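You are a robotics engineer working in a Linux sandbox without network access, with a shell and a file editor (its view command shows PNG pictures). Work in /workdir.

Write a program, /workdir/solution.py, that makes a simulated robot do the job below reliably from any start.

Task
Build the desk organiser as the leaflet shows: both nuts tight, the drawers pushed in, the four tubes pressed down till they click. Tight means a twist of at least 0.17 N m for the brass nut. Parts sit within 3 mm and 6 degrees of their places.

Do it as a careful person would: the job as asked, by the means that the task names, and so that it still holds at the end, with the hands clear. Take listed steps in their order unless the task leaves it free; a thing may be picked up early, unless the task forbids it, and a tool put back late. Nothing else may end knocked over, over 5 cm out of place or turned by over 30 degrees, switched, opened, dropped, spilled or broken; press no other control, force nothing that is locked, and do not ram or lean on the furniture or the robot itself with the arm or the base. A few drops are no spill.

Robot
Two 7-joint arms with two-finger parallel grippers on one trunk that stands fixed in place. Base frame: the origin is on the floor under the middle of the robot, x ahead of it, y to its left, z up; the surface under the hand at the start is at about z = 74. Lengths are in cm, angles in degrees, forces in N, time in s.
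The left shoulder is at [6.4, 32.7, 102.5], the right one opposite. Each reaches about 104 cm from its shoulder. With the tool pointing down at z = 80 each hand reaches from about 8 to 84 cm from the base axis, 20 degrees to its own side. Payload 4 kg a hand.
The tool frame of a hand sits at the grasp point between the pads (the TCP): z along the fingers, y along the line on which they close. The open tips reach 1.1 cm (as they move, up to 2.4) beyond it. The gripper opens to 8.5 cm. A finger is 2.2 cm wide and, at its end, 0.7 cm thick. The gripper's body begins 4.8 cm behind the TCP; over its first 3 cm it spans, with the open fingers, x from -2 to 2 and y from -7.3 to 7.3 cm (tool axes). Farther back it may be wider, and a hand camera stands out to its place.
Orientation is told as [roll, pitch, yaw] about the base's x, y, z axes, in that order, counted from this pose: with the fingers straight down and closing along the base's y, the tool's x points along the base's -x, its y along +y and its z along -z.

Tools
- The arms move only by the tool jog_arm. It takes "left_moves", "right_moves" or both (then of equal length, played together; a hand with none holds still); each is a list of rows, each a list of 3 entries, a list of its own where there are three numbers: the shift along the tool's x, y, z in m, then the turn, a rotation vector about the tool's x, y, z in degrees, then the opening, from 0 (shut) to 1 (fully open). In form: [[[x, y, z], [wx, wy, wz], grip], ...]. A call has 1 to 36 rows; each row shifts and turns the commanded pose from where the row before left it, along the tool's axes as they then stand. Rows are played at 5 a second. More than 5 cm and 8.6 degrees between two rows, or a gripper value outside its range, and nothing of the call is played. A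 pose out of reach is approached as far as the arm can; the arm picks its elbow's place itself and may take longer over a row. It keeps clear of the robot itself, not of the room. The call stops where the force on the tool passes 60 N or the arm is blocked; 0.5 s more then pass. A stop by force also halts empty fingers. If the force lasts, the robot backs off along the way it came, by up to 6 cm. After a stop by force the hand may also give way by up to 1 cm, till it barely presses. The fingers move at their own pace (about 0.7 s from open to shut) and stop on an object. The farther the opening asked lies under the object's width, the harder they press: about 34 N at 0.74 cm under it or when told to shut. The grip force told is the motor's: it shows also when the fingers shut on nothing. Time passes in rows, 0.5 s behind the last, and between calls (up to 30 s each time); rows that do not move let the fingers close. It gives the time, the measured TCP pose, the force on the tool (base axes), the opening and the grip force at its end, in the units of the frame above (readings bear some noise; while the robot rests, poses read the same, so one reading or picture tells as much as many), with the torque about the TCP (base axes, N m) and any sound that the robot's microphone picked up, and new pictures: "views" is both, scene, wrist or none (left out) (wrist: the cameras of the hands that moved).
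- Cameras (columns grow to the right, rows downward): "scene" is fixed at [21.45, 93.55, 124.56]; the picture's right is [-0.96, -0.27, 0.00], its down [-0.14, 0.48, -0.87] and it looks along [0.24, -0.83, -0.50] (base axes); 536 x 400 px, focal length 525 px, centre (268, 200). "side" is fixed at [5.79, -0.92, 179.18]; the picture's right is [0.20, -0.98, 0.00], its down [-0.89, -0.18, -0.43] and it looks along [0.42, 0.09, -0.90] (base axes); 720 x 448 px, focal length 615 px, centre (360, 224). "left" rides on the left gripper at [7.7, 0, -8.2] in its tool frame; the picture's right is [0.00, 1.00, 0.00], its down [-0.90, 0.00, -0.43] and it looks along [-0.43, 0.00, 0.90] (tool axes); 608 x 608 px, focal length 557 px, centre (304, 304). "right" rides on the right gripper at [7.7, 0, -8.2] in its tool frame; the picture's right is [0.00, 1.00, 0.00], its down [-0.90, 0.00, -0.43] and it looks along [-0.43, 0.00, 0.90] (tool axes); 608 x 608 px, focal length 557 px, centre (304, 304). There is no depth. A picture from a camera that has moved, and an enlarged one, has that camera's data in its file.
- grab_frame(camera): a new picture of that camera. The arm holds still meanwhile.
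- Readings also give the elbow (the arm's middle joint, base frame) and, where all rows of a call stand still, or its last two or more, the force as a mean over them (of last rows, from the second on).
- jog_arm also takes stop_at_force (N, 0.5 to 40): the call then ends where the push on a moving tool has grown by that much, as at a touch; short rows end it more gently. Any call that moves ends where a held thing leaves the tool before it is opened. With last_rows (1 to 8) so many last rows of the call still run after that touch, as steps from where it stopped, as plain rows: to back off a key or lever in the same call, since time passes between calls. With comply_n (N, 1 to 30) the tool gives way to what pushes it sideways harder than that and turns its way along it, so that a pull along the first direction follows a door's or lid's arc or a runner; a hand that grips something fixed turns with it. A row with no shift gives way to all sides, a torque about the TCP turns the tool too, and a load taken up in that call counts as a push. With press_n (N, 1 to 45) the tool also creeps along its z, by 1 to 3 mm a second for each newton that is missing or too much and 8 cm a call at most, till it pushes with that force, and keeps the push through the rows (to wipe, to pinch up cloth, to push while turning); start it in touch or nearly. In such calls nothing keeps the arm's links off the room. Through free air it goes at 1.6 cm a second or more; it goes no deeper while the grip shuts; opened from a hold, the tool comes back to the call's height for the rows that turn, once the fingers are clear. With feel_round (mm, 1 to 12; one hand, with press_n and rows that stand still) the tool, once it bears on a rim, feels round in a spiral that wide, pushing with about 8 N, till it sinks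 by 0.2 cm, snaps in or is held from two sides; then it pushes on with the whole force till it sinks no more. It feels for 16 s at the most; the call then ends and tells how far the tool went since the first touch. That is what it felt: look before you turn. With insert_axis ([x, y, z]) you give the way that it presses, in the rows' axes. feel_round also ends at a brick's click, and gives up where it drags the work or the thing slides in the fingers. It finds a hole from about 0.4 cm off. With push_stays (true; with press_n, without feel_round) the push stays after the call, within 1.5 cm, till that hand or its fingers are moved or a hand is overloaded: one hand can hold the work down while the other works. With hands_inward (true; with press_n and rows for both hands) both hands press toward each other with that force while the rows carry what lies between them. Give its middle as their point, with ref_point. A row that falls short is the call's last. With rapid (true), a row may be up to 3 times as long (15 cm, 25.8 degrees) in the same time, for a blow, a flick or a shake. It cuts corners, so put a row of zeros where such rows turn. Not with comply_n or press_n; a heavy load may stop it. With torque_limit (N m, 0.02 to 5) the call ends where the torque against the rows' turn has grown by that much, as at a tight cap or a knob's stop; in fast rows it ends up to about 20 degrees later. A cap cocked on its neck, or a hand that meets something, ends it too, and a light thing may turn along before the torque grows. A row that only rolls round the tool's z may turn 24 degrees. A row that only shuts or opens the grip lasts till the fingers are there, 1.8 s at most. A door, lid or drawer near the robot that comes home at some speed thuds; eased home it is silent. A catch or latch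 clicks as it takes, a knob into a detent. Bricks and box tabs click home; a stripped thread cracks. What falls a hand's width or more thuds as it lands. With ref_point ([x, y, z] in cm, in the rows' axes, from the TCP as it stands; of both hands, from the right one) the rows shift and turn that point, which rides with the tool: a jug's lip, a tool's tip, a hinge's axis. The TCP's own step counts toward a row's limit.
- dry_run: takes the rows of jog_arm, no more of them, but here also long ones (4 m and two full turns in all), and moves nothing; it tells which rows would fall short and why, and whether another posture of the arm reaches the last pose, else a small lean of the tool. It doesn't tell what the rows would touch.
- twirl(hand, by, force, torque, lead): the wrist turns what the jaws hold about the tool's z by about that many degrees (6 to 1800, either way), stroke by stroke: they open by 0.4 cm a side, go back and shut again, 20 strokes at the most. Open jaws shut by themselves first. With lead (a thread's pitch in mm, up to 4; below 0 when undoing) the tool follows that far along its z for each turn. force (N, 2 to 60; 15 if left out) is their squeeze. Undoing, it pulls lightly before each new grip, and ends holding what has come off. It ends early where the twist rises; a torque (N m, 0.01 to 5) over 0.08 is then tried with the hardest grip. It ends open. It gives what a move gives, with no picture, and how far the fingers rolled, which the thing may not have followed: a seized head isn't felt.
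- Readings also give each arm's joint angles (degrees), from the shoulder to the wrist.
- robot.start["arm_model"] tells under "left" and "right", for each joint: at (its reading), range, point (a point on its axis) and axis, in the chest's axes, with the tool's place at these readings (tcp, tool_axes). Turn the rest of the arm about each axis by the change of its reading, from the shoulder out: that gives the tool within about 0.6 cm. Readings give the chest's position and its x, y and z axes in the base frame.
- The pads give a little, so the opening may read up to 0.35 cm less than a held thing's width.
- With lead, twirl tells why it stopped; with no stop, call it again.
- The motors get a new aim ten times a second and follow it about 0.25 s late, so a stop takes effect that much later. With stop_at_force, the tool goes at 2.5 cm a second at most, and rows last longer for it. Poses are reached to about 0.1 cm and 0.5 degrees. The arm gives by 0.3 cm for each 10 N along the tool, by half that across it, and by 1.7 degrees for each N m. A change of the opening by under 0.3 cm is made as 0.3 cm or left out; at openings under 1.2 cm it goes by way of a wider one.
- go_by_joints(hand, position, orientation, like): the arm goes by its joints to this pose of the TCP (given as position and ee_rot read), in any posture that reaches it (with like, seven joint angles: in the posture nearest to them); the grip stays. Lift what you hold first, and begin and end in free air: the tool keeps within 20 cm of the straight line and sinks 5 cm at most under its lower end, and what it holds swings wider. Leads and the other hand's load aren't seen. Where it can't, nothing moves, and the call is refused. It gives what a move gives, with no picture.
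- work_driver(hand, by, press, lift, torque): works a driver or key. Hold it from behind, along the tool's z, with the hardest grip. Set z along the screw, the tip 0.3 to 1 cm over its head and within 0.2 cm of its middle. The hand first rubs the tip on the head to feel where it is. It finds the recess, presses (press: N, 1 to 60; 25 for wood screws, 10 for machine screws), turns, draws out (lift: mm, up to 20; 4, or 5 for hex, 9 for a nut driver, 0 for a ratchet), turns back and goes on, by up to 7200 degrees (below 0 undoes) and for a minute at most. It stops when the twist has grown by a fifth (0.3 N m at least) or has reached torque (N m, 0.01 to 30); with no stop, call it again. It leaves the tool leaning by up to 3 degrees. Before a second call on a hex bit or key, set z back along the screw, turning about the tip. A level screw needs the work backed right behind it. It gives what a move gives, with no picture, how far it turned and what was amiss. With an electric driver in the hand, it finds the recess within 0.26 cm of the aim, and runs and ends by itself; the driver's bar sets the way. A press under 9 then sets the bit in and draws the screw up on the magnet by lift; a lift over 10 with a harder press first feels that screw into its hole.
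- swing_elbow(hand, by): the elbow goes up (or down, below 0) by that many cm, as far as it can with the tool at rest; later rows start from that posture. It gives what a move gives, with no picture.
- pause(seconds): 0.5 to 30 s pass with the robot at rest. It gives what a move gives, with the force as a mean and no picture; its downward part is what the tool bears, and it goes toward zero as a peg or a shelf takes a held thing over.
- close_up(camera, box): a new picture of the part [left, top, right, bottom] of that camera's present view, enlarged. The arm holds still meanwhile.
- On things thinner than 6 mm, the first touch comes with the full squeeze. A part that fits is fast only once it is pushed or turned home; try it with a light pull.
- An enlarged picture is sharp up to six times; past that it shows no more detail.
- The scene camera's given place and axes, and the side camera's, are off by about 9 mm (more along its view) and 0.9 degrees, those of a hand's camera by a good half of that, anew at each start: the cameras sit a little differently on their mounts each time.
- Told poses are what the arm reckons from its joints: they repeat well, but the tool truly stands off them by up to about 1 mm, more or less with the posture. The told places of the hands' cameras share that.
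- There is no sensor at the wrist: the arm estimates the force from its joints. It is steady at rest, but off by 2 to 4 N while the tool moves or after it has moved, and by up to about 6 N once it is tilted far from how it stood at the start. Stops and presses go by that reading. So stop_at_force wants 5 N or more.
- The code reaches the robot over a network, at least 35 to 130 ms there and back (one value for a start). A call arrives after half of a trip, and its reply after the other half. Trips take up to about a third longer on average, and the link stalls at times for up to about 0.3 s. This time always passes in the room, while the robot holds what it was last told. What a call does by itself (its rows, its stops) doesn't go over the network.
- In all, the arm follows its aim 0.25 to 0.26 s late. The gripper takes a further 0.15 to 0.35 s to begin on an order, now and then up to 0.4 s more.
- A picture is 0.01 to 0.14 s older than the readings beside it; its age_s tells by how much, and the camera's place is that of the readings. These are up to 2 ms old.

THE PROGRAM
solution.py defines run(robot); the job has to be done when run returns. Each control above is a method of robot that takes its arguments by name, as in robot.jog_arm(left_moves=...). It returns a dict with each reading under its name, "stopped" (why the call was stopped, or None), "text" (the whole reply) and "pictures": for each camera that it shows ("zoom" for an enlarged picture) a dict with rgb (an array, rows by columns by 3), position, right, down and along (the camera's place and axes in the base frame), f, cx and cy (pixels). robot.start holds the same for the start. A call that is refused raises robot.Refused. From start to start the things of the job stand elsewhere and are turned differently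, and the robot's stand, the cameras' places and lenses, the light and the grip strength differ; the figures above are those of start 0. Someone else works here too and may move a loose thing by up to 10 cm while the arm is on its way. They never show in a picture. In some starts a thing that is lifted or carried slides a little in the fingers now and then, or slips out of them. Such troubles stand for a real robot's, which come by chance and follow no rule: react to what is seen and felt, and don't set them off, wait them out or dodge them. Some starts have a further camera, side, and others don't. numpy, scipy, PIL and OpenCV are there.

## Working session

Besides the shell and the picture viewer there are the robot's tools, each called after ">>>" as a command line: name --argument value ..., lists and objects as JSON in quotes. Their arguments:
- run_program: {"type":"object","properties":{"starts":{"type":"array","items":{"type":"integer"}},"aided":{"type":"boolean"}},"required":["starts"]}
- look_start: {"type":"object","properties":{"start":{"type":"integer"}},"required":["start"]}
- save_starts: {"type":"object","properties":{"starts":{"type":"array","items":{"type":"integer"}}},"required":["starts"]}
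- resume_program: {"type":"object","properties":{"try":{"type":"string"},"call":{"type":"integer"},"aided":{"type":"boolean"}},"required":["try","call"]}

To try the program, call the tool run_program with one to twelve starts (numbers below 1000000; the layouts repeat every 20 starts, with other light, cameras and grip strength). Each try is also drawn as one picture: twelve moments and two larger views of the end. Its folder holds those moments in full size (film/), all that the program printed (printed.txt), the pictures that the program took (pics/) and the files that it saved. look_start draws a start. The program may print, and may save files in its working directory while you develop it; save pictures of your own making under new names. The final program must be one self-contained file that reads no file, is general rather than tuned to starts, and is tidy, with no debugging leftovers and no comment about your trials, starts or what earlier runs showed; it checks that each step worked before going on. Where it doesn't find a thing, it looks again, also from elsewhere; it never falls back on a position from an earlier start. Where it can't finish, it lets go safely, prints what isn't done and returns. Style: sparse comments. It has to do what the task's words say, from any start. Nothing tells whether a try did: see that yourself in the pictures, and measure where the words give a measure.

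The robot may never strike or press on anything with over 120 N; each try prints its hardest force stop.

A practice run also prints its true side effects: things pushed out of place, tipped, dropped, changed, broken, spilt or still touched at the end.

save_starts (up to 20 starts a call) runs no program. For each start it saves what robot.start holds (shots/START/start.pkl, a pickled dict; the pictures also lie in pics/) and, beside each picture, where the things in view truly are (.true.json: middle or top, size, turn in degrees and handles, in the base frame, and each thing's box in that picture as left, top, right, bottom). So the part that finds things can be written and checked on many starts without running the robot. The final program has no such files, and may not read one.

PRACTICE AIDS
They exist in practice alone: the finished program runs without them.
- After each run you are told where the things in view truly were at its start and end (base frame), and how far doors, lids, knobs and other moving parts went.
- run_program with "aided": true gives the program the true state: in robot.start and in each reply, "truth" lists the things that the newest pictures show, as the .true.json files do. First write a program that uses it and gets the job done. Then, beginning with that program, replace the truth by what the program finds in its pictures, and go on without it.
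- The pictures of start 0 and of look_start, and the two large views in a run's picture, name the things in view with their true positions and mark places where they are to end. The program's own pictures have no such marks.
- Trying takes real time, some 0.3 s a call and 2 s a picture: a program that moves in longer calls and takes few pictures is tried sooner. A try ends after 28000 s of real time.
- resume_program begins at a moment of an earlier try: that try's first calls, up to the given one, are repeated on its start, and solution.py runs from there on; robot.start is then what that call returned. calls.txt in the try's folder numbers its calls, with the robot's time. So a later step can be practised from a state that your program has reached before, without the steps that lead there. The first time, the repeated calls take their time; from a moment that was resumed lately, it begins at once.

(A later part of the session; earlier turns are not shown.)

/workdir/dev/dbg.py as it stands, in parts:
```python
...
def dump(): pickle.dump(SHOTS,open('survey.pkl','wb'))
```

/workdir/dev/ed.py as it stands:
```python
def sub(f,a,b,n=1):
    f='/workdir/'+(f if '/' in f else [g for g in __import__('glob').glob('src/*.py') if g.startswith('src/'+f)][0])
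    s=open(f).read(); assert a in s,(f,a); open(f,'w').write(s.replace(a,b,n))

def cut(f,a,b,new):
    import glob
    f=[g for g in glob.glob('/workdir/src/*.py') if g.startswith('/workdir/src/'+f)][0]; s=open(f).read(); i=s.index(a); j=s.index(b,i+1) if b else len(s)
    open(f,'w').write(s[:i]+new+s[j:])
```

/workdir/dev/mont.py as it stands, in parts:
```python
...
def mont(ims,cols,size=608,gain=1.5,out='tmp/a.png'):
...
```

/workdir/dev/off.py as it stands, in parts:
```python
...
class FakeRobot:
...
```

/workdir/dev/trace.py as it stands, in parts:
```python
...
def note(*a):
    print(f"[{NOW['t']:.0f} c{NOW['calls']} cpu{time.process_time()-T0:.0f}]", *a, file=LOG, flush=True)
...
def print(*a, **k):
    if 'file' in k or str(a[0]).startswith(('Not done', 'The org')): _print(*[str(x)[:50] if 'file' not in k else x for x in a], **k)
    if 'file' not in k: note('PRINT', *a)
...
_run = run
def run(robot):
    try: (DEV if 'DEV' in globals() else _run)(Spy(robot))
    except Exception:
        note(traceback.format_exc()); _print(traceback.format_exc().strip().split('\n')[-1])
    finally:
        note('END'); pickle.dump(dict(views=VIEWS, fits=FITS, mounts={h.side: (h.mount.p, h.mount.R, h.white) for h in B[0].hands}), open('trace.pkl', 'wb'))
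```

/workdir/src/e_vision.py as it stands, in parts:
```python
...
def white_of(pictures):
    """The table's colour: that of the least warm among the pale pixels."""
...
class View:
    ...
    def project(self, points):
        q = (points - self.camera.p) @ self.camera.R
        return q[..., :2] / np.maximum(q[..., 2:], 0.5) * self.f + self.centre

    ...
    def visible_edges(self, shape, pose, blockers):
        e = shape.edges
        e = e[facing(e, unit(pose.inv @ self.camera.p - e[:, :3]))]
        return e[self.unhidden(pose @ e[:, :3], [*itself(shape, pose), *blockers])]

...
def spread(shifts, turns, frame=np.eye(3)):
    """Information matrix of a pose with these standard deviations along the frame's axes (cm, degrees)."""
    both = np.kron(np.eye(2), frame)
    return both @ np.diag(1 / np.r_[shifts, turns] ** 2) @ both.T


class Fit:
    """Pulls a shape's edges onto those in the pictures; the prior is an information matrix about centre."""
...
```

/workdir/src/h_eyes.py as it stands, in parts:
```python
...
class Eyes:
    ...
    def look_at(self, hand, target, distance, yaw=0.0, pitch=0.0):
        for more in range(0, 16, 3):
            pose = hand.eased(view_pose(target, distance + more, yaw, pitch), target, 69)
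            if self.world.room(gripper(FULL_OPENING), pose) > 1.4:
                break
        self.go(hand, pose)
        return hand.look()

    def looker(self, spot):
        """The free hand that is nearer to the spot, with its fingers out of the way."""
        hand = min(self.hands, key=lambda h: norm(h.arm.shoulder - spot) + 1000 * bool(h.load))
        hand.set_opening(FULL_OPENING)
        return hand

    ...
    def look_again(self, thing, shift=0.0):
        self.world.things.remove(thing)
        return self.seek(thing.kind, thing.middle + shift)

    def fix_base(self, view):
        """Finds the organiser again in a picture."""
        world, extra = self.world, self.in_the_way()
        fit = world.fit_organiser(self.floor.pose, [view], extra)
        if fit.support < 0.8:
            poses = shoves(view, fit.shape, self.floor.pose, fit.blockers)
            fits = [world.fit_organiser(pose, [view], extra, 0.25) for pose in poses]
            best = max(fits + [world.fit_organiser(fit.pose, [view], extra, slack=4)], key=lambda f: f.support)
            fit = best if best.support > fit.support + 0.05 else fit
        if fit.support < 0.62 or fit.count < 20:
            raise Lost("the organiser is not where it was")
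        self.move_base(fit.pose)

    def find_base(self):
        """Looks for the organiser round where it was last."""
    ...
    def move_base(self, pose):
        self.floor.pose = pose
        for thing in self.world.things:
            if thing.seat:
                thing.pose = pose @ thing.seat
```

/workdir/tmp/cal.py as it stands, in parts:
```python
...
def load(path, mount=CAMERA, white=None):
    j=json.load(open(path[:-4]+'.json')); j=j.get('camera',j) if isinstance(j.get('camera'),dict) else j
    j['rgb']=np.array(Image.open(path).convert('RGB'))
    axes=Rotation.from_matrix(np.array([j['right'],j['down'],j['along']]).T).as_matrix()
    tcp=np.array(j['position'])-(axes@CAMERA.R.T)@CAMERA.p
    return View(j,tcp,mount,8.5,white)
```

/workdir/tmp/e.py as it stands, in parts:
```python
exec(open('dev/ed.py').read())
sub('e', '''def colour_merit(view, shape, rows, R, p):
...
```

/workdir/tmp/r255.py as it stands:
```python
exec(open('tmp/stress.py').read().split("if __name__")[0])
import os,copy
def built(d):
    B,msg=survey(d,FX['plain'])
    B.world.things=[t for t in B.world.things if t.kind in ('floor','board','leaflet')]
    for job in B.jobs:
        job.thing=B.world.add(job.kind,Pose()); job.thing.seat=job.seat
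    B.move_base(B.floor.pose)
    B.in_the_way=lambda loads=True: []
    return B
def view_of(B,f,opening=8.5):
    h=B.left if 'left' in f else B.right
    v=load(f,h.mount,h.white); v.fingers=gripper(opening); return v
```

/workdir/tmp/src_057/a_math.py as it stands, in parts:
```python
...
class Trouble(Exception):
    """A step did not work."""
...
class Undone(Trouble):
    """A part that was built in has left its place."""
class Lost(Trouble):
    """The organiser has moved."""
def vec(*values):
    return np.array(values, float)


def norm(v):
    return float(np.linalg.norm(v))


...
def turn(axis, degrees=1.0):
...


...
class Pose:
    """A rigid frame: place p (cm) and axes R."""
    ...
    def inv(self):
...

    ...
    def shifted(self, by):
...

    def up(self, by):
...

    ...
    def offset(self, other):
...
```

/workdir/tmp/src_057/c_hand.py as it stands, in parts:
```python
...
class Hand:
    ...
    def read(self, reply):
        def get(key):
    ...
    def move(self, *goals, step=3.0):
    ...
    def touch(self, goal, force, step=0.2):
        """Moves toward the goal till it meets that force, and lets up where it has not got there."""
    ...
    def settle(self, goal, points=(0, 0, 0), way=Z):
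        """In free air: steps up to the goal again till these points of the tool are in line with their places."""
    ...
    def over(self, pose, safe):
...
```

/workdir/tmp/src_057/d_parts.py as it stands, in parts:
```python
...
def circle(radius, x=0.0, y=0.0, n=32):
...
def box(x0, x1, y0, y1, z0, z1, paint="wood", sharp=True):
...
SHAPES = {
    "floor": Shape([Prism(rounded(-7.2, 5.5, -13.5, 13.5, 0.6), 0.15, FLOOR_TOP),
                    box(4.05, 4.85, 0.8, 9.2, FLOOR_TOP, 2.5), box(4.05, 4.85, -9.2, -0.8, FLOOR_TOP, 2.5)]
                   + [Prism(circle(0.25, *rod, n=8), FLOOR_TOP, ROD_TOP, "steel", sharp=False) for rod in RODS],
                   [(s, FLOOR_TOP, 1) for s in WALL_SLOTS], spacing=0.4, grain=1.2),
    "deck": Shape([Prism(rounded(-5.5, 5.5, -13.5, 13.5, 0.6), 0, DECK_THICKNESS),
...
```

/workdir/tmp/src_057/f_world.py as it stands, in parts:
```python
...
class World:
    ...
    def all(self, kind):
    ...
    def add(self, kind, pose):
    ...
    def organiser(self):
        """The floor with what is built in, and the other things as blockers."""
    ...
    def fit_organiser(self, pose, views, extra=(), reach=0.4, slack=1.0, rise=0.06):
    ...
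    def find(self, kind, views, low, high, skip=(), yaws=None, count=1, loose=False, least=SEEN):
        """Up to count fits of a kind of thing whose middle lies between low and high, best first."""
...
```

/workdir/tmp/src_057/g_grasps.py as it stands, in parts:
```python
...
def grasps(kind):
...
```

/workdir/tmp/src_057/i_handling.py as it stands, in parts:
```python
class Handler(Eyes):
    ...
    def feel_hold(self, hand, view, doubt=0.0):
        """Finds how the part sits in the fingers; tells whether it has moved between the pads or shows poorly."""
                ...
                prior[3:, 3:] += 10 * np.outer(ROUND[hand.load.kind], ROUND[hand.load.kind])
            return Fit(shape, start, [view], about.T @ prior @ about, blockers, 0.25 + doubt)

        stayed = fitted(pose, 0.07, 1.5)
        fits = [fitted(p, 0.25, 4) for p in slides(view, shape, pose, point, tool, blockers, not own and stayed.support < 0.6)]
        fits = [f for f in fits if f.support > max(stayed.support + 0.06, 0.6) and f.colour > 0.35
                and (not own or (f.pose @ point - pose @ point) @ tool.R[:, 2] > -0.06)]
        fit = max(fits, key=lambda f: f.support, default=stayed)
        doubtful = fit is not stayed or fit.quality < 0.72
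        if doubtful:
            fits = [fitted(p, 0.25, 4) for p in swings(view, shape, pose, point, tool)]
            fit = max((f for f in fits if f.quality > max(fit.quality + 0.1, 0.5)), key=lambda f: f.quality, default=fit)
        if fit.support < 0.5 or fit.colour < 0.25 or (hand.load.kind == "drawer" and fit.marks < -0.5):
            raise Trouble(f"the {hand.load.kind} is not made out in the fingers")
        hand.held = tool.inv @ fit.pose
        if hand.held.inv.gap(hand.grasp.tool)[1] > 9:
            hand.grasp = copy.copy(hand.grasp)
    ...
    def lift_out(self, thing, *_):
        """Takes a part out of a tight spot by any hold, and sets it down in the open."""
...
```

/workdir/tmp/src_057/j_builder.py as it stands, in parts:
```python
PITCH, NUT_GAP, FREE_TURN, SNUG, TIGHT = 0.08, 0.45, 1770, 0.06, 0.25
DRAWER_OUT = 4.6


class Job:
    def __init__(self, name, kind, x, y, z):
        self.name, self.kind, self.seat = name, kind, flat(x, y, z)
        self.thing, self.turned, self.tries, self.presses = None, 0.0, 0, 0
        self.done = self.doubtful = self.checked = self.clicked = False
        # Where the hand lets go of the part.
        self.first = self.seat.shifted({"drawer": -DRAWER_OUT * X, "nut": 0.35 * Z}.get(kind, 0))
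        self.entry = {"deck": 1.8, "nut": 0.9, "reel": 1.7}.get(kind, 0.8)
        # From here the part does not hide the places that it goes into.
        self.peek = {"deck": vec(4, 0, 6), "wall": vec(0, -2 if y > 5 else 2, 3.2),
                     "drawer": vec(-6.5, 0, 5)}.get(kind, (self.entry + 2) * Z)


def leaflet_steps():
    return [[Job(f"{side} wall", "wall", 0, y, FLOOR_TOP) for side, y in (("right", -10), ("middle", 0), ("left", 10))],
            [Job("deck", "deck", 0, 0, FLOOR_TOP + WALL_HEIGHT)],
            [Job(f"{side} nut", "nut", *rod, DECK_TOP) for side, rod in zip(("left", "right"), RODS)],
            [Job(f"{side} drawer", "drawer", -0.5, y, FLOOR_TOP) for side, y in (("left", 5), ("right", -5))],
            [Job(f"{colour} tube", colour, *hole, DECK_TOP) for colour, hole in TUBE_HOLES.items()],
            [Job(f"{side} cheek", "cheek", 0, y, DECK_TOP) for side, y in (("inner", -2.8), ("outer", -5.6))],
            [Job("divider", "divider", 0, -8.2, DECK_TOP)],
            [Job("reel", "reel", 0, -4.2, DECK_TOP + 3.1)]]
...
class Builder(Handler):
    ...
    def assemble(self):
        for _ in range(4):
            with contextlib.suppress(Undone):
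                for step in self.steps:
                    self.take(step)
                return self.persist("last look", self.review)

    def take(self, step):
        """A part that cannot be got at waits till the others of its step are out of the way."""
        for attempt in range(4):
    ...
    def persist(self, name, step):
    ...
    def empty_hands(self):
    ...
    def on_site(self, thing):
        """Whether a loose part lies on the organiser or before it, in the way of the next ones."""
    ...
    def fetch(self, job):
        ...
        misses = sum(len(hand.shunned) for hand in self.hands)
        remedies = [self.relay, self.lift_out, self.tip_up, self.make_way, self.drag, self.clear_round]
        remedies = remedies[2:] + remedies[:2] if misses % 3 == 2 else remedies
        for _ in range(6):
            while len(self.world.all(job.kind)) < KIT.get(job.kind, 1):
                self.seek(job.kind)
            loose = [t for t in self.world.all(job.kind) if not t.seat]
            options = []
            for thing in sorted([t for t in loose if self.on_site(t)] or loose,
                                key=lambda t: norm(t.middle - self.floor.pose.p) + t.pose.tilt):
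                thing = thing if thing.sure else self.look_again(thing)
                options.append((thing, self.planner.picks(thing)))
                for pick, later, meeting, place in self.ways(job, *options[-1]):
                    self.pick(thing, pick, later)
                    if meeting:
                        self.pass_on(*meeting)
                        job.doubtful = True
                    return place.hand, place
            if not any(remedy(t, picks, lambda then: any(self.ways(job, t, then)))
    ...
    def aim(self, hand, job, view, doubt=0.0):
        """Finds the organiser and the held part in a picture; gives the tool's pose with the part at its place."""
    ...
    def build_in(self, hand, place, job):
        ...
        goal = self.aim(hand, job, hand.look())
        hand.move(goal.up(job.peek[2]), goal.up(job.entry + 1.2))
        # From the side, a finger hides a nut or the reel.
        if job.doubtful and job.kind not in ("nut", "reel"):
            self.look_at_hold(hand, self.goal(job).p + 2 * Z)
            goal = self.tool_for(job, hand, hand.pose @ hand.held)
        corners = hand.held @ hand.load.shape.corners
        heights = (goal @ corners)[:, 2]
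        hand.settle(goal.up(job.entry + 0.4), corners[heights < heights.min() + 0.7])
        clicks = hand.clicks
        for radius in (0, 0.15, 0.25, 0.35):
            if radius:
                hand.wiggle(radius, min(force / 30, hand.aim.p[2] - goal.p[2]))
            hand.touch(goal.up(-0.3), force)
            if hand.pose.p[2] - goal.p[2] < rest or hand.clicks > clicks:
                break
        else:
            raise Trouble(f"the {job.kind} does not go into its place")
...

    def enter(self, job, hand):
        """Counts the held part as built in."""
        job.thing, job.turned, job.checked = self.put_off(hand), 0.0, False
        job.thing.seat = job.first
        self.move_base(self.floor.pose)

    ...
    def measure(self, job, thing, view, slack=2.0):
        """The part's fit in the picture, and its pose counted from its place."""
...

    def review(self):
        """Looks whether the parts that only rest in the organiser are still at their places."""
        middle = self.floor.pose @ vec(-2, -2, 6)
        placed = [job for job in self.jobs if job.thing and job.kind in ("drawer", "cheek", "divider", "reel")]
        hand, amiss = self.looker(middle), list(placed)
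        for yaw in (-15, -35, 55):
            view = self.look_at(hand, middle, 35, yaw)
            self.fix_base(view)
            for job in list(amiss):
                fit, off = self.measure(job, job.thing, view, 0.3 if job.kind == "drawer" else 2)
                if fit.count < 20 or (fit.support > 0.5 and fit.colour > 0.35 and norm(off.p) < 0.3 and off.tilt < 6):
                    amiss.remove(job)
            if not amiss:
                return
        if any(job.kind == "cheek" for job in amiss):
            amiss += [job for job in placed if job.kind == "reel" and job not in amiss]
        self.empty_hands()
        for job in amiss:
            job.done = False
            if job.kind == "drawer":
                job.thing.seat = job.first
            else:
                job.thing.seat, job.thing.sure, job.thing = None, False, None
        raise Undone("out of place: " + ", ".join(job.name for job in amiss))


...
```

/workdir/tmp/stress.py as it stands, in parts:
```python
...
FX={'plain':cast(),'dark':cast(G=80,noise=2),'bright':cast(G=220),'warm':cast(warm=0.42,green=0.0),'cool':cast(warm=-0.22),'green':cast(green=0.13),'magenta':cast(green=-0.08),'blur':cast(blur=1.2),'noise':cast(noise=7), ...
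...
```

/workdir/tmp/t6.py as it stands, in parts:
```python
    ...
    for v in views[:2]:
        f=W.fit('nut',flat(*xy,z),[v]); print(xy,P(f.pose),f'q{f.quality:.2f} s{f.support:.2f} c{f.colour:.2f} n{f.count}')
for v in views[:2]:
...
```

```bash
cd /workdir; cat >> tmp/r255.py <<'E'
def quick(d):
    n=int(d.split('start')[1]); f=f'tmp/c{n}.pkl'
    if not os.path.exists(f):
        B=built(d)
        pickle.dump(([(h.mount.p,h.mount.R,h.white) for h in B.hands],B.floor.pose.p,B.floor.pose.R,B.world.table),open(f,'wb'))
    ms,p,R,table=pickle.load(open(f,'rb'))
    B=Builder(FakeRobot(n)); B.world.table=table
    for h,(mp,mR,w) in zip(B.hands,ms): h.mount,h.white=Pose(mp,mR),w
    B.floor=B.world.add('floor',Pose(p,R)); B.floor.seat=Pose()
    for job in B.jobs:
        job.thing=B.world.add(job.kind,Pose()); job.thing.seat=job.seat
    B.move_base(B.floor.pose); B.in_the_way=lambda loads=True: []
    return B
def draw(v,items,box=None,size=600):
    k=3; im=cv2.resize(v.rgb,None,fx=k,fy=k,interpolation=cv2.INTER_CUBIC)
    for shape,pose,col in items:
        e=v.visible_edges(shape,pose,[])
        for p in v.project(pose@e[:,:3]): cv2.circle(im,tuple(int(a) for a in (p+0.5)*k),2,col,-1)
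    if box is not None: im=im[box[1]*k:box[3]*k,box[0]*k:box[2]*k]
    return im
E
python3 - <<'E'
exec(open('tmp/r255.py').read())
d='runs/058_start255'
B=quick(d)
v=view_of(B,f'{d}/pics/606_left.png',4.8)
print('tool',P(v.tool), v.tool.R[:,2])
reel=B.jobs[-1]; B.world.things.remove(reel.thing)
h=B.left; h.pose=h.aim=v.tool; h.width=4.8
for g in grasps('reel')[:6]:
    pose=v.tool@g.tool.inv
    f=Fit(SHAPES['reel'],pose,[v],spread((.3,.3,.3),(5,.1,2)),reach=0.3)
    print(P(pose),f'{f.support:.2f}',P(B.floor.pose.inv@f.pose))
g=min(grasps('reel')[:6],key=lambda g:(v.tool@g.tool.inv).tilt)
h.load,h.grasp,h.held=reel.thing,g,g.tool.inv
print('doubtful',B.feel_hold(h,v)); print('held-nominal',g.tool.inv.offset(h.held))
B.in_the_way=lambda loads=True:[(SHAPES['reel'],v.tool@h.held,0.12)]
v0=view_of(B,f'{d}/pics/593_left.png',2.4); B.fix_base(v0); print('base 593',P(B.floor.pose))
B.fix_base(v); print('base 606',P(B.floor.pose)); b606=B.floor.pose
print('reel in base',P(B.floor.pose.inv@(v.tool@h.held)))
f=Fit(SHAPES['reel'],v.tool@h.held,[v],spread((.5,.5,.5),(8,.1,5)),reach=0.3); print('free',f.support,h.held.offset(v.tool.inv@f.pose), np.sqrt(np.diag(np.linalg.inv(f.information))))
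shape,_=B.world.organiser()
a=draw(v,[(SHAPES['reel'],v.tool@h.held,(0,255,0)),(shape,b606,(255,0,255))])
for n in ('597','599'):
    w=view_of(B,f'{d}/pics/{n}_left.png',6.2)
    fs=B.world.find('reel',[w],w.tool.p[:2]-5,w.tool.p[:2]+5,loose=True)
    print(n,P(w.tool),[(P(w.tool.inv@x.pose),P(x.pose),round(x.support,2)) for x in fs])
mont([('606',a)],1,1200)
E
```

```text
tool [63.11 -2.34 88.43] y-87.7 t179.8 [-0.  0. -1.]
[63.1  -2.34 87.07] y-177.7 t0.2 0.91 [ 0.21 -4.03 13.19] y179.8 t0.2
[63.1  -2.34 87.07] y2.3 t0.2 0.91 [ 0.21 -4.03 13.19] y-0.3 t0.2
[63.1  -2.34 87.07] y-177.7 t12.1 0.85 [ 0.23 -4.1  13.14] y179.7 t9.9
[63.1  -2.34 87.07] y2.3 t11.9 0.84 [ 0.21 -3.99 13.23] y0.3 t8.7
[63.1  -2.34 87.07] y-177.7 t11.9 0.81 [ 0.2  -4.02 13.24] y-179.7 t10.4
[63.1  -2.34 87.07] y2.3 t12.1 0.84 [ 0.24 -4.12 13.17] y-0.4 t12.8
doubtful True
held-nominal [-0.    0.02  0.05  0.16 -0.    0.07]
base 593 [62.9   1.84 73.92] y2.3 t0.0
base 606 [62.84  1.89 73.87] y2.3 t0.1
reel in base [ 0.09 -4.25 13.25] y-179.9 t0.2
free 0.9087418858562747 [ 0.    0.01  0.01 -0.06 -0.    0.03] [0.01 0.02 0.02 0.23 0.1  0.25]
597 [49.79 25.9  84.7 ] y-96.5 t179.9 [('[ 0.02 -0.09  7.92] y-91.5 t176.8', '[49.87 25.88 76.78] y-5.0 t3.2', 0.89)]
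599 [49.91 25.82 81.21] y-95.5 t179.1 [('[-0.03 -0.04  4.43] y89.0 t175.3', '[49.88 25.86 76.78] y175.5 t3.8', 0.93)]
```

View /workdir/tmp/a.png

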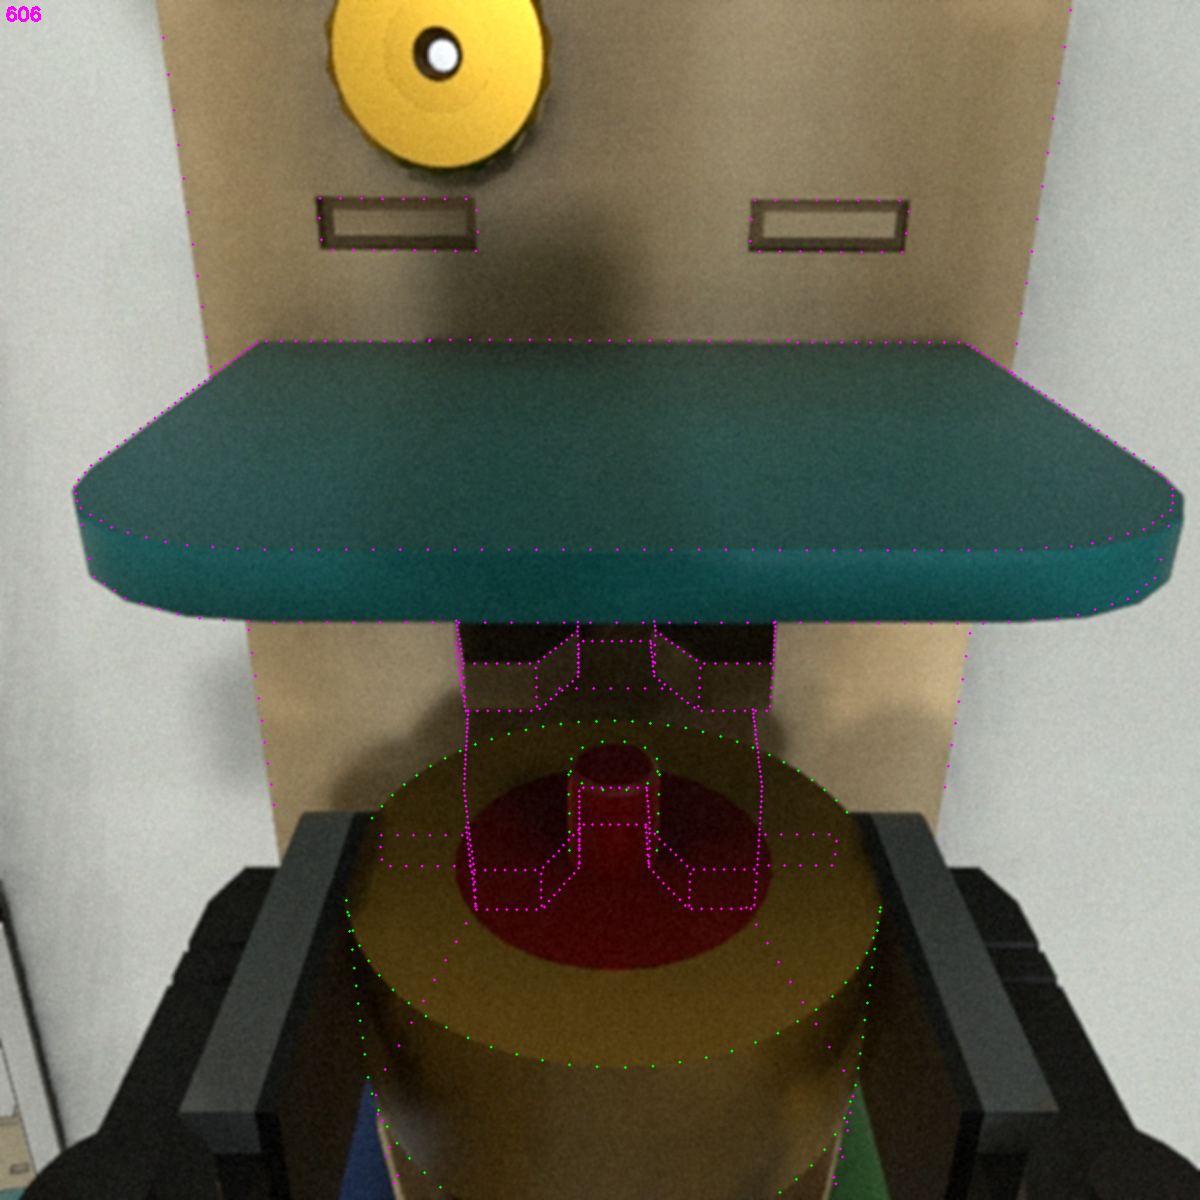

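```bash
cd /workdir; cat > tmp/lean.py <<'E'
exec(open('tmp/r255.py').read())
def leans(B,job,view):
    thing=job.thing
    built=[t for t in B.world.things if t.seat and t is not thing]
    others=[(t.shape,t.pose,-0.025) for t in built if t.kind!='reel']+[(t.shape,t.pose,0.3) for t in built if t.kind=='reel']
    out=[]
    for a in (-30,-22,-14,0,14,22,30):
        edge=vec(0,-0.3*np.sign(a),0)
        R=turn(X,a); pose=thing.pose@Pose(edge-R@edge+0.003*abs(a)*Z,R)
        f=B.world.fit('cheek',pose,[view],[*built,thing],others,slack=2)
        out.append((f.support,f.count,f.colour,(thing.pose.inv@f.pose)))
    return out
for d in sys.argv[1:]:
    B=quick(d)
    fs=sorted(glob.glob(d+'/pics/*t.png'),key=lambda f:int(os.path.basename(f).split('_')[0]))
    fs=[f for f in fs if os.path.basename(f)[:3] in ('632','635','638','683','686')] if '255' in d else fs[-1:]
    for f in fs:
        v=view_of(B,f)
        try: B.fix_base(v)
        except Lost:
            try:
                B.look_at=lambda *a:v; B.looker=lambda *a:B.left; B.find_base()
            except Trouble: print(d,'lost'); continue
        s=f'{d[-3:]} {os.path.basename(f)[:5]}'
        for job in B.jobs:
            if job.kind in ('cheek','reel','divider'):
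                fit,off=B.measure(job,job.thing,v)
                s+=f' | {job.name[:5]} {fit.support:.2f} c{fit.colour:.2f} d{norm(off.p):.2f} t{off.tilt:.0f}'
                if job.kind=='cheek':
                    o=leans(B,job,v); b=max([x for x in o if x[3].tilt>8],key=lambda x:x[0])
                    s+=f' [{o[3][0]:.2f} alt {b[0]:.2f} n{b[1]} t{b[3].tilt:.0f}]'
        print(s,flush=True)
E
(timeout 500 python3 tmp/lean.py runs/058_start25[5123] runs/058_start254 runs/056_start23[0-4] > tmp/l1.txt 2>&1 &
timeout 500 python3 tmp/lean.py runs/058_start25[6-9] runs/058_start267 runs/056_start23[5689] runs/057_start240 > tmp/l2.txt 2>&1; wait); cat tmp/l1.txt tmp/l2.txt
```

```text
251 614_r | inner 0.95 c0.82 d0.05 t0 [0.97 alt 0.65 n40 t22] | outer 0.99 c0.94 d0.07 t0 [0.99 alt 0.85 n27 t14] | divid 0.97 c0.98 d0.15 t0 | reel 0.96 c0.81 d0.13 t0
252 639_l | inner 0.96 c0.86 d0.07 t0 [0.95 alt 0.76 n38 t22] | outer 0.98 c0.85 d0.04 t0 [0.96 alt 0.76 n34 t21] | divid 0.97 c0.98 d0.15 t1 | reel 0.96 c0.79 d0.11 t0
253 619_r | inner 0.92 c0.86 d0.04 t0 [0.93 alt 0.69 n39 t22] | outer 0.94 c0.86 d0.06 t0 [0.95 alt 0.76 n30 t22] | divid 0.96 c0.98 d0.14 t0 | reel 0.95 c0.78 d0.20 t0
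255 632_r | inner 0.47 c0.46 d0.07 t1 [0.48 alt 0.84 n196 t29] | outer 0.70 c0.56 d0.07 t1 [0.53 alt 0.80 n27 t14] | divid 0.92 c0.97 d0.19 t0 | reel 0.50 c0.46 d0.20 t0
255 635_r | inner 0.50 c0.67 d0.17 t0 [0.56 alt 0.81 n117 t29] | outer 0.66 c0.65 d0.04 t2 [0.80 alt 0.96 n25 t22] | divid 0.94 c0.93 d0.14 t0 | reel 0.48 c0.62 d0.17 t0
255 638_r | inner 0.59 c0.44 d0.12 t0 [0.69 alt 0.87 n172 t29] | outer 0.52 c0.77 d0.07 t0 [0.51 alt 0.72 n215 t14] | divid 0.94 c0.91 d0.17 t0 | reel 0.56 c0.63 d0.29 t0
255 683_r | inner 0.48 c0.32 d0.09 t0 [0.61 alt 0.88 n196 t28] | outer 0.48 c0.78 d0.13 t1 [0.63 alt 0.67 n35 t30] | divid 0.90 c0.95 d0.19 t0 | reel 0.56 c0.57 d0.12 t1
255 686_r | inner 0.58 c0.50 d0.10 t0 [0.57 alt 0.79 n140 t29] | outer 0.67 c0.81 d0.09 t1 [0.84 alt 0.92 n25 t22] | divid 0.92 c0.91 d0.15 t0 | reel 0.60 c0.62 d0.09 t0
254 602_l | inner 0.91 c0.82 d0.06 t0 [0.95 alt 0.63 n41 t30] | outer 0.97 c0.85 d0.02 t0 [0.99 alt 0.78 n32 t14] | divid 0.98 c0.98 d0.14 t0 | reel 0.93 c0.78 d0.05 t1
230 599_r | inner 0.95 c0.79 d0.04 t0 [0.97 alt 0.61 n42 t30] | outer 0.97 c0.90 d0.04 t0 [0.96 alt 0.81 n27 t14] | divid 0.96 c0.98 d0.16 t0 | reel 0.95 c0.87 d0.08 t0
231 632_r | inner 0.91 c0.82 d0.02 t0 [0.96 alt 0.81 n39 t30] | outer 0.98 c0.93 d0.05 t0 [0.99 alt 0.78 n34 t22] | divid 0.99 c0.98 d0.14 t0 | reel 0.97 c0.80 d0.17 t0
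232 635_l | inner 0.95 c0.86 d0.04 t0 [0.96 alt 0.78 n43 t30] | outer 0.97 c0.82 d0.05 t0 [0.96 alt 0.84 n27 t14] | divid 0.95 c0.98 d0.12 t0 | reel 0.91 c0.77 d0.10 t0
233 620_r | inner 0.96 c0.81 d0.09 t0 [0.96 alt 0.77 n44 t22] | outer 0.94 c0.80 d0.10 t1 [0.99 alt 0.92 n32 t14] | divid 0.89 c0.96 d0.16 t0 | reel 0.94 c0.79 d0.16 t0
234 603_l | inner 0.96 c0.81 d0.03 t0 [0.96 alt 0.64 n44 t30] | outer 0.98 c0.84 d0.05 t0 [0.99 alt 0.75 n34 t14] | divid 0.95 c0.98 d0.18 t0 | reel 0.96 c0.80 d0.16 t0
256 620_r | inner 0.95 c0.82 d0.07 t0 [0.97 alt 0.58 n39 t22] | outer 0.98 c0.86 d0.07 t0 [0.99 alt 0.81 n32 t15] | divid 0.98 c0.98 d0.16 t0 | reel 0.93 c0.73 d0.16 t0
257 694_r | inner 0.91 c0.75 d0.02 t0 [0.94 alt 0.78 n47 t22] | outer 0.98 c0.86 d0.07 t0 [0.99 alt 0.97 n32 t15] | divid 0.90 c0.97 d0.17 t0 | reel 0.93 c0.76 d0.12 t0
258 641_r | inner 0.92 c0.81 d0.06 t0 [0.96 alt 0.66 n39 t22] | outer 0.95 c0.82 d0.08 t0 [0.99 alt 0.75 n28 t14] | divid 0.95 c0.98 d0.14 t0 | reel 0.95 c0.77 d0.09 t0
259 583_l | inner 0.94 c0.83 d0.04 t0 [0.95 alt 0.76 n44 t22] | outer 0.98 c0.82 d0.05 t0 [0.99 alt 0.75 n36 t14] | divid 0.97 c0.98 d0.15 t0 | reel 0.97 c0.79 d0.10 t0
267 631_r | inner 0.89 c0.81 d0.06 t0 [0.92 alt 0.58 n49 t14] | outer 0.96 c0.86 d0.10 t0 [0.95 alt 0.73 n27 t14] | divid 0.89 c0.98 d0.18 t0 | reel 0.94 c0.80 d0.11 t0
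235 685_r | inner 0.92 c0.82 d0.05 t0 [0.92 alt 0.54 n189 t30] | outer 0.86 c0.82 d0.07 t0 [0.96 alt 0.84 n32 t14] | divid 0.84 c0.98 d0.18 t0 | reel 0.92 c0.75 d0.20 t0
236 542_r | inner 0.96 c0.79 d0.05 t0 [0.95 alt 0.68 n164 t30] | outer 0.97 c0.93 d0.06 t0 [0.99 alt 0.80 n30 t30] | divid 0.97 c0.98 d0.13 t0 | reel 0.93 c0.76 d0.17 t0
238 618_r | inner 0.91 c0.78 d0.02 t0 [0.95 alt 0.76 n50 t14] | outer 0.99 c0.86 d0.08 t0 [0.99 alt 0.76 n31 t14] | divid 0.97 c0.97 d0.17 t0 | reel 0.97 c0.75 d0.19 t0
239 600_l | inner 0.93 c0.83 d0.05 t0 [0.94 alt 0.57 n206 t31] | outer 0.97 c0.91 d0.04 t0 [0.94 alt 0.70 n38 t14] | divid 0.96 c0.97 d0.18 t1 | reel 0.91 c0.82 d0.12 t0
240 631_l | inner 0.90 c0.81 d0.05 t0 [0.92 alt 0.63 n45 t14] | outer 0.95 c0.83 d0.05 t0 [0.98 alt 0.81 n32 t14] | divid 0.99 c0.97 d0.15 t0 | reel 0.95 c0.81 d0.09 t0
```

```bash
cd /workdir; cat > tmp/bias.py <<'E'
exec(open('tmp/r255.py').read())
for d in sys.argv[1:]:
    if '255' in d: continue
    B=quick(d)
    fs=sorted(glob.glob(d+'/pics/*t.png'),key=lambda f:int(os.path.basename(f).split('_')[0]))
    v=view_of(B,fs[-1])
    try: B.fix_base(v)
    except Lost:
        B.look_at=lambda *a:v; B.looker=lambda *a:B.left; B.find_base()
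    bs=B.world.fit_organiser(B.floor.pose,[v]).support
    o={j.name:B.measure(j,j.thing,v)[1] for j in B.jobs if j.kind in('cheek','reel')}
    top=[(o[k]@vec(0,0,4))[1] for k in ('inner cheek','outer cheek')]
    t=(B.floor.pose.inv@view_of(B,fs[-2]).tool)
    nums=[int(os.path.basename(f).split('_')[0]) for f in fs[-3:]]
    print(d[-3:],os.path.basename(fs[-2]),'calls',nums[1]-nums[0],'toolx',np.round(t.R[:,0],2),'tool y%.2f'%(t.p[1]+4.2+6*t.R[1,2]),'reel y %.2f'%o['reel'].p[1],'tops',np.round(top,2),'base %.2f'%bs,flush=True)
E
(python3 tmp/bias.py runs/058_start25[123] runs/058_start254 runs/056_start23[0-4] > tmp/l1.txt 2>&1 &
python3 tmp/bias.py runs/058_start25[6-9] runs/058_start267 runs/056_start23[5689] runs/057_start240 > tmp/l2.txt 2>&1; wait); cat tmp/l1.txt tmp/l2.txt; grep -n "HOVER *=\|HOVER," src/*.py | head -3; cat dev/make.sh; cat dev/late.py | head -40; sed -n 1,60p dev/swing.py
```

```text
251 610_right.png calls 6 toolx [ 0.   -1.   -0.01] tool y0.14 reel y 0.12 tops [ 0.01 -0.03] base 0.95
252 635_left.png calls 6 toolx [-0.  1. -0.] tool y-0.19 reel y -0.00 tops [-0.   -0.01] base 0.96
253 615_right.png calls 8 toolx [-0.  1. -0.] tool y0.05 reel y 0.09 tops [-0.01 -0.02] base 0.94
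254 598_left.png calls 6 toolx [-0.01 -1.   -0.  ] tool y-0.01 reel y 0.01 tops [ 0. -0.] base 0.97
230 595_right.png calls 6 toolx [-0.01 -1.   -0.01] tool y0.04 reel y 0.03 tops [ 0.01 -0.  ] base 0.97
231 628_right.png calls 6 toolx [-0.   -1.   -0.01] tool y0.07 reel y 0.13 tops [ 0.01 -0.03] base 0.96
232 631_left.png calls 7 toolx [-0.  1. -0.] tool y-0.04 reel y 0.02 tops [ 0.01 -0.01] base 0.97
233 616_right.png calls 6 toolx [-0.  1. -0.] tool y-0.29 reel y -0.05 tops [0.01 0.01] base 0.82
234 599_left.png calls 6 toolx [-0.   -1.   -0.01] tool y0.07 reel y 0.06 tops [0. 0.] base 0.97
256 612_left.png calls 6 toolx [ 0.01  1.   -0.  ] tool y0.06 reel y 0.07 tops [-0.01 -0.01] base 0.92
257 687_left.png calls 11 toolx [-0. -1. -0.] tool y0.17 reel y 0.05 tops [ 0.01 -0.04] base 0.95
258 637_right.png calls 6 toolx [ 0.01 -0.98 -0.21] tool y-0.36 reel y 0.03 tops [-0.02  0.01] base 0.95
259 579_left.png calls 8 toolx [ 0. -1. -0.] tool y0.02 reel y -0.03 tops [ 0.01 -0.03] base 0.95
267 624_left.png calls 6 toolx [ 0.01 -0.98  0.2 ] tool y0.34 reel y 0.03 tops [-0.01 -0.05] base 0.91
235 679_left.png calls 6 toolx [-0. -1. -0.] tool y0.00 reel y -0.01 tops [-0.01 -0.01] base 0.89
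236 538_right.png calls 8 toolx [ 0.  1. -0.] tool y0.02 reel y 0.09 tops [-0.02  0.01] base 0.97
238 614_right.png calls 8 toolx [-0.   -0.98 -0.21] tool y-0.30 reel y 0.15 tops [ 0.01 -0.01] base 0.95
239 596_left.png calls 7 toolx [ 0.   -1.   -0.01] tool y0.03 reel y 0.08 tops [-0.02  0.02] base 0.90
240 627_left.png calls 6 toolx [-0. -1.  0.] tool y-0.02 reel y 0.03 tops [-0.    0.01] base 0.94
src/g_grasps.py:131:HOVER = 6.5
#!/bin/bash
# make.sh [final | extra dev files]
cd /workdir
if [ "$1" = final ]; then cat src/*.py > solution.py; else cat src/*.py dev/trace.py "$@" > solution.py; fi
python -m py_compile solution.py

# ---- practice harness: troubles over the organiser in the last steps ----
LATE = {'mode': None, 'used': False}
_build_in = Builder.build_in
def build_in(self, hand, place, job):
    LATE['mode'] = LATE['mode'] or MODES[int(round(self.robot.start['left_position'][0] * 100 + hand.white[0] * 7)) % len(MODES)]
    name, how = LATE['mode']
    if job.name == name and not LATE['used']:
        LATE['used'] = True; rng = np.random.default_rng(int(time.time()))
        off = vec(rng.uniform(-1, 1), rng.uniform(-2.0, 1.5) + (2.5 if name == 'divider' else 1.5 if name == 'outer cheek' else 0), 0)
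        note(' HARNESS late', name, how, off)
        tool = place.tool.shifted(self.floor.pose.R @ off)
        self.go(hand, tool.up(7))
        if how == 'drop':
            load, hand.load = hand.load, None
            hand.set_opening(hand.grasp.opening); hand.load = load; hand.set_opening(0)
        else:
            hand.touch(tool.up(1), 6)
            hand.touch(hand.aim.shifted(self.floor.pose.R @ vec(0, rng.choice((-1.3, 1.3)), 0)), 5)
            hand.move(hand.aim.up(5)); raise Trouble('harness push')
    return _build_in(self, hand, place, job)
Builder.build_in = build_in
import random
SW = random.Random()
_grip = Builder.grip
SWUNG = set()
def grip(self, hand, thing, grasp, pose):
    if not SWUNG: SW.seed(round(self.floor.pose.p[0] * 100) + round(float(hand.white[0]) * 10)); SWUNG.add(0)
    if thing in self.world.things and not thing.seat and SW.random() < PSWING.get(thing.kind, 0.3):
        for _ in range(12):
            a = SW.choice((1, -1)) * SW.uniform(28, 55) * (0.6 if thing.kind in ('deck', 'drawer') else 1)
            g = copy.copy(grasp); R = turn(grasp.tool.R[:, 1], a)
            g.tool = Pose(grasp.point + R @ (grasp.tool.p - grasp.point), R @ grasp.tool.R)
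            st = Stance(hand, g, pose, 0)
            if (hand.strain(st.tool) + hand.strain(st.hover) < np.inf and self.planner.room(st, [thing]) > 0.3
                    and room_between(gripper(g.opening), g.tool, thing.shape, Pose()) > 0.1
                    and hand.room_along(hand.q, through([hand.aim, hand.aim.along(-4), st.hover, st.tool, st.tool.up(5)])) > 2):
                note(' HARNESS swing', thing.kind, round(a))
                hand.move(hand.aim.along(-4), st.hover)
                _grip(self, hand, thing, g, pose)
                hand.move(hand.aim.up(1.5), step=0.5); hand.move(hand.aim.up(7))
                hand.grasp, hand.held = grasp, grasp.tool.inv
                return
    _grip(self, hand, thing, grasp, pose)
Builder.grip = grip
```

```bash
cd /workdir; python3 - <<'E'
exec(open('dev/ed.py').read())
sub('j','DRAWER_OUT = 4.6\n','DRAWER_OUT, REEL_ENTRY = 4.6, 3.6\n')
sub('j','"reel": 1.7}.get(kind, 0.8)','"reel": REEL_ENTRY}.get(kind, 0.8)')
sub('j','''        hand.settle(goal.up(job.entry + 0.4), corners[heights < heights.min() + 0.7])
''','''        lowest = corners[heights < heights.min() + 0.7]
        if job.kind == "reel":
            goal = self.between_cheeks(hand, goal, lowest)
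        else:
            hand.settle(goal.up(job.entry + 0.4), lowest)
''')
sub('j','''    def enter(self, job, hand):
''','''    def between_cheeks(self, hand, goal, rim):
        """Feels for the gap that takes the reel's rim, lifting it between tries, as it would drag a cheek over."""
        for aside in (0, -0.13, 0.13, -0.26, 0.26):
            place = goal.shifted(aside * self.floor.pose.R[:, 1])
            hand.settle(place.up(REEL_ENTRY + 0.4), rim)
            hand.touch(place.up(REEL_ENTRY - 1.2), 6, 0.15)
            if hand.pose.p[2] < place.p[2] + REEL_ENTRY - 0.7:
                return place
            hand.move(hand.aim.up(0.8))
        raise Trouble("the reel does not go between the cheeks")

    def enter(self, job, hand):
''')
sub('j','''                return self.persist("last look", self.review)
''','''                self.persist("last look", self.review)
                if all(job.done for job in self.jobs):
                    return
''')
sub('j','''            for thing in sorted([t for t in loose if self.on_site(t)] or loose,
                                key=lambda t: norm(t.middle - self.floor.pose.p) + t.pose.tilt):
''','''            for thing in (sorted(filter(self.on_site, loose), key=lambda t: norm(t.middle - self.goal(job).p))
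                          or sorted(loose, key=lambda t: norm(t.middle - self.floor.pose.p) + t.pose.tilt)):
''')
cut('j','    def review(self):','def run(robot):','''    def shows_at_place(self, job, view):
        drawer = job.kind == "drawer"
        fit, off = self.measure(job, job.thing, view, 0.3 if drawer else 2)
        if fit.count < 20:
            return drawer
        return fit.support > (0.5 if drawer else 0.75) and fit.colour > 0.35 and norm(off.p) < 0.3 and off.tilt < 6

    def out_of_place(self):
        """The jobs whose parts only rest in the organiser and are not seen at their places from any side."""
        middle = self.floor.pose @ vec(-2, -2, 6)
        hand = self.looker(middle)
        amiss = [job for job in self.jobs if job.thing and job.kind in ("drawer", "cheek", "divider", "reel")]
        for yaw in (-15, -35, 55):
            if amiss:
                view = self.look_at(hand, middle, 35, yaw)
                self.fix_base(view)
                amiss = [job for job in amiss if not self.shows_at_place(job, view)]
        return amiss

    def review(self):
        """Takes up again the jobs whose parts have left their places."""
        amiss, reel = self.out_of_place(), self.jobs[-1]
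        if amiss:
            self.empty_hands()
        if reel.thing and any(job.kind == "cheek" for job in amiss):
            print("a cheek is askew: the reel comes out again")
            self.lift_out(self.look_again(reel.undo()))
            amiss = self.out_of_place()
        for job in amiss:
            job.undo()
        if amiss:
            raise Undone("out of place: " + ", ".join(job.name for job in amiss))


''')
sub('j','''.get(kind, (self.entry + 2) * Z)
''','''.get(kind, (self.entry + 2) * Z)

    def undo(self):
        """Counts the job as still to be done, and gives its part."""
        thing, self.done = self.thing, False
        if self.kind == "drawer":
            thing.seat = self.first
        else:
            thing.seat, thing.sure, self.thing = None, False, None
        return thing
''')
E
cat > dev/reel.py <<'E'

# ---- practice harness: a wrong aim of the reel along its axle ----
RH = {'used': False}
_init = Builder.__init__
def init(self, robot):
    _init(self, robot)
    self.steps = [self.steps[k] for k in (0, 1, 5, 6, 7)]; self.jobs = sum(self.steps, [])
Builder.__init__ = init
_between = Builder.between_cheeks
def between_cheeks(self, hand, goal, rim):
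    if RH['used']: return _between(self, hand, goal, rim)
    RH['used'] = True
    mode, off = MODES[int(round(self.floor.pose.p[0] * 100 + hand.white[0] * 7)) % len(MODES)]
    print('HARNESS', mode, off); note(' HARNESS', mode, off)
    goal = goal.shifted(off * self.floor.pose.R[:, 1])
    if mode == 'aim':
        place = _between(self, hand, goal, rim); print('HARNESS found at', np.round((place.p - goal.p) @ self.floor.pose.R[:, 1] + off, 2)); return place
    hand.move(goal.up(2.9)); hand.settle(goal.up(2.1), rim)
    return goal
Builder.between_cheeks = between_cheeks
E
echo "MODES=[('aim',0.28),('aim',-0.28),('tip',0.25),('tip',-0.25),('tip',0.3)]" > tmp/pr.py
dev/make.sh tmp/pr.py dev/reel.py; grep -n "wrapm" dev/trace.py | cut -c1-110 | head -40
cat > tmp/thr.py <<'E'
exec(open('tmp/r255.py').read())
for d in sys.argv[1:]:
    B=quick(d); rng=np.random.default_rng(0)
    f=sorted(glob.glob(d+'/pics/*t.png'),key=lambda f:int(os.path.basename(f).split('_')[0]))[-1]
    v=view_of(B,f)
    try: B.fix_base(v)
    except Lost:
        B.look_at=lambda *a:v; B.looker=lambda *a:B.left; B.find_base()
    s=d[-3:]
    for name in ('dark','blur','noise','brightcool'):
        w=copy.copy(v); w.rgb=np.uint8(np.clip(FX[name](np.float32(v.rgb),v.white,rng),0,255)); w.white=white_of([w.rgb])
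        w.smooth=cv2.GaussianBlur(np.float32(w.rgb),(0,0),0.8)+12; w.paints={}; w.__dict__.pop('chroma',None)
        s+=f' {name} '+' '.join(f'{B.measure(j,j.thing,w)[0].support:.2f}' for j in B.jobs[-4:])
    print(s,flush=True)
E
python3 tmp/thr.py runs/058_start25[1357] runs/058_start267 runs/056_start235
```

```text
50:def wrapm(cls, name, after=None, before=None):
65:wrapm(World, 'find', _a, _b)
66:wrapm(World, 'fit', lambda s, r, c, kind, pose, *a, **k: INFIND[0] or keep(r, 'fit', pose))
69:wrapm(World, 'refit', _a2, _b)
73:wrapm(World, 'right_way_round', _a3, _b)
88:wrapm(Fit, '__init__', lambda s, r, c, *a, **k: (RECENT.append(s), RECENT.__delitem__(slice(0, -8))))
92:wrapm(Builder, 'feel_hold', _held, lambda s, hand, *a, **k: hand.held)
93:wrapm(World, 'fit_organiser', lambda s, r, c, pose, *a, **k: BASES.append(r) if INFIND[0] else r.support > 
94:wrapm(Builder, 'measure', lambda s, r, c, job, *a: note('     off', job.name, r[1].p, turn_of(r[1].R)))
95:wrapm(Builder, 'aim', lambda s, r, c, *a: note('     goal', r.p))
113:wrapm(Builder, 'install', None, lambda s, job: (note('=== JOB', job.name), save_state(s)))
114:wrapm(Hand, 'wiggle', None, lambda s, r, d: note(' WIGGLE', r, round(d, 2)))
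116:wrapm(Builder, 'pick', None, lambda s, t, st, *a: note(' PICK', t.kind, S(st)))
117:wrapm(Builder, 'build_in', None, lambda s, h, st, *a: note(' PLACE', S(st)))
118:wrapm(Builder, 'set_down', None, lambda s, h, st=None, *a: note(' SETDOWN', st and S(st)))
119:wrapm(Builder, 'shove', lambda s, r, c, t, sh, **k: r and note(' DRAG', t.kind, np.round(c), np.round(sh[:
120:wrapm(Builder, 'lift_out', lambda s, r, c, t, *a: note(' DRAG lift', r, np.round(c.p), round(c.tilt)), lam
121:wrapm(Builder, 'pass_on', None, lambda s, a, b, *c: note(' PASS', S(a), '->', S(b)))
251 dark 0.96 0.99 0.97 0.99 blur 0.87 0.97 0.95 0.95 noise 0.96 0.99 0.94 0.96 brightcool 0.94 0.99 0.97 0.96
253 dark 0.95 0.94 0.95 0.96 blur 0.87 0.87 0.95 0.88 noise 0.94 0.96 0.95 0.95 brightcool 0.91 0.94 0.96 0.95
255 dark 0.71 0.71 0.93 0.74 blur 0.45 0.59 0.79 0.44 noise 0.74 0.89 0.91 0.84 brightcool 0.60 0.68 0.93 0.64
257 dark 0.94 0.96 0.94 0.95 blur 0.83 0.90 0.85 0.87 noise 0.95 0.97 0.95 0.95 brightcool 0.91 0.98 0.89 0.93
267 dark 0.92 0.96 0.95 0.90 blur 0.82 0.90 0.84 0.90 noise 0.95 0.96 0.96 0.93 brightcool 0.90 0.97 0.89 0.95
235 dark 0.92 0.87 0.94 0.90 blur 0.85 0.82 0.84 0.87 noise 0.96 0.92 0.96 0.89 brightcool 0.92 0.87 0.84 0.90
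```

```bash
cd /workdir; python3 - <<'E'
exec(open('dev/ed.py').read())
sub('h','''        """Finds the organiser again in a picture."""''','''        """Finds the organiser again in a picture; gives the share of its edges that show."""''')
sub('h','''            raise Lost("the organiser is not where it was")
        self.move_base(fit.pose)
''','''            raise Lost("the organiser is not where it was")
        self.move_base(fit.pose)
        return fit.support
''')
sub('j','def shows_at_place(self, job, view):\n','def shows_at_place(self, job, view, usual):\n        """Wood on wood matches many edges by chance, so a part has to show nearly as well as is usual in this picture."""\n')
sub('j','(0.5 if drawer else 0.75)','(0.5 if drawer else max(0.84 * usual, 0.65))')
sub('j','''                self.fix_base(view)
                amiss = [job for job in amiss if not self.shows_at_place(job, view)]''','''                usual = self.fix_base(view)
                amiss = [job for job in amiss if not self.shows_at_place(job, view, usual)]''')
E
dev/make.sh tmp/pr.py dev/reel.py; awk 'length>132' src/*.py | head; python3 - <<'E'
exec(open('tmp/r255.py').read())
d='runs/058_start255'; B=quick(d)
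for n in ('632_right','635_right','638_right','683_right','686_right'):
    v=view_of(B,f'{d}/pics/{n}.png'); u=B.fix_base(v)
    print(n,round(u,2),[(j.name,bool(B.shows_at_place(j,v,u))) for j in B.jobs if j.kind in ('drawer','cheek','divider','reel')])
E
```

```text
        return fit.support > (0.5 if drawer else max(0.84 * usual, 0.65)) and fit.colour > 0.35 and norm(off.p) < 0.3 and off.tilt < 6
632_right 0.79 [('left drawer', True), ('right drawer', True), ('inner cheek', False), ('outer cheek', True), ('divider', True), ('reel', False)]
635_right 0.8 [('left drawer', True), ('right drawer', True), ('inner cheek', False), ('outer cheek', False), ('divider', True), ('reel', False)]
638_right 0.75 [('left drawer', True), ('right drawer', True), ('inner cheek', False), ('outer cheek', False), ('divider', True), ('reel', False)]
683_right 0.81 [('left drawer', True), ('right drawer', True), ('inner cheek', False), ('outer cheek', False), ('divider', True), ('reel', False)]
686_right 0.83 [('left drawer', True), ('right drawer', True), ('inner cheek', False), ('outer cheek', False), ('divider', True), ('reel', False)]
```

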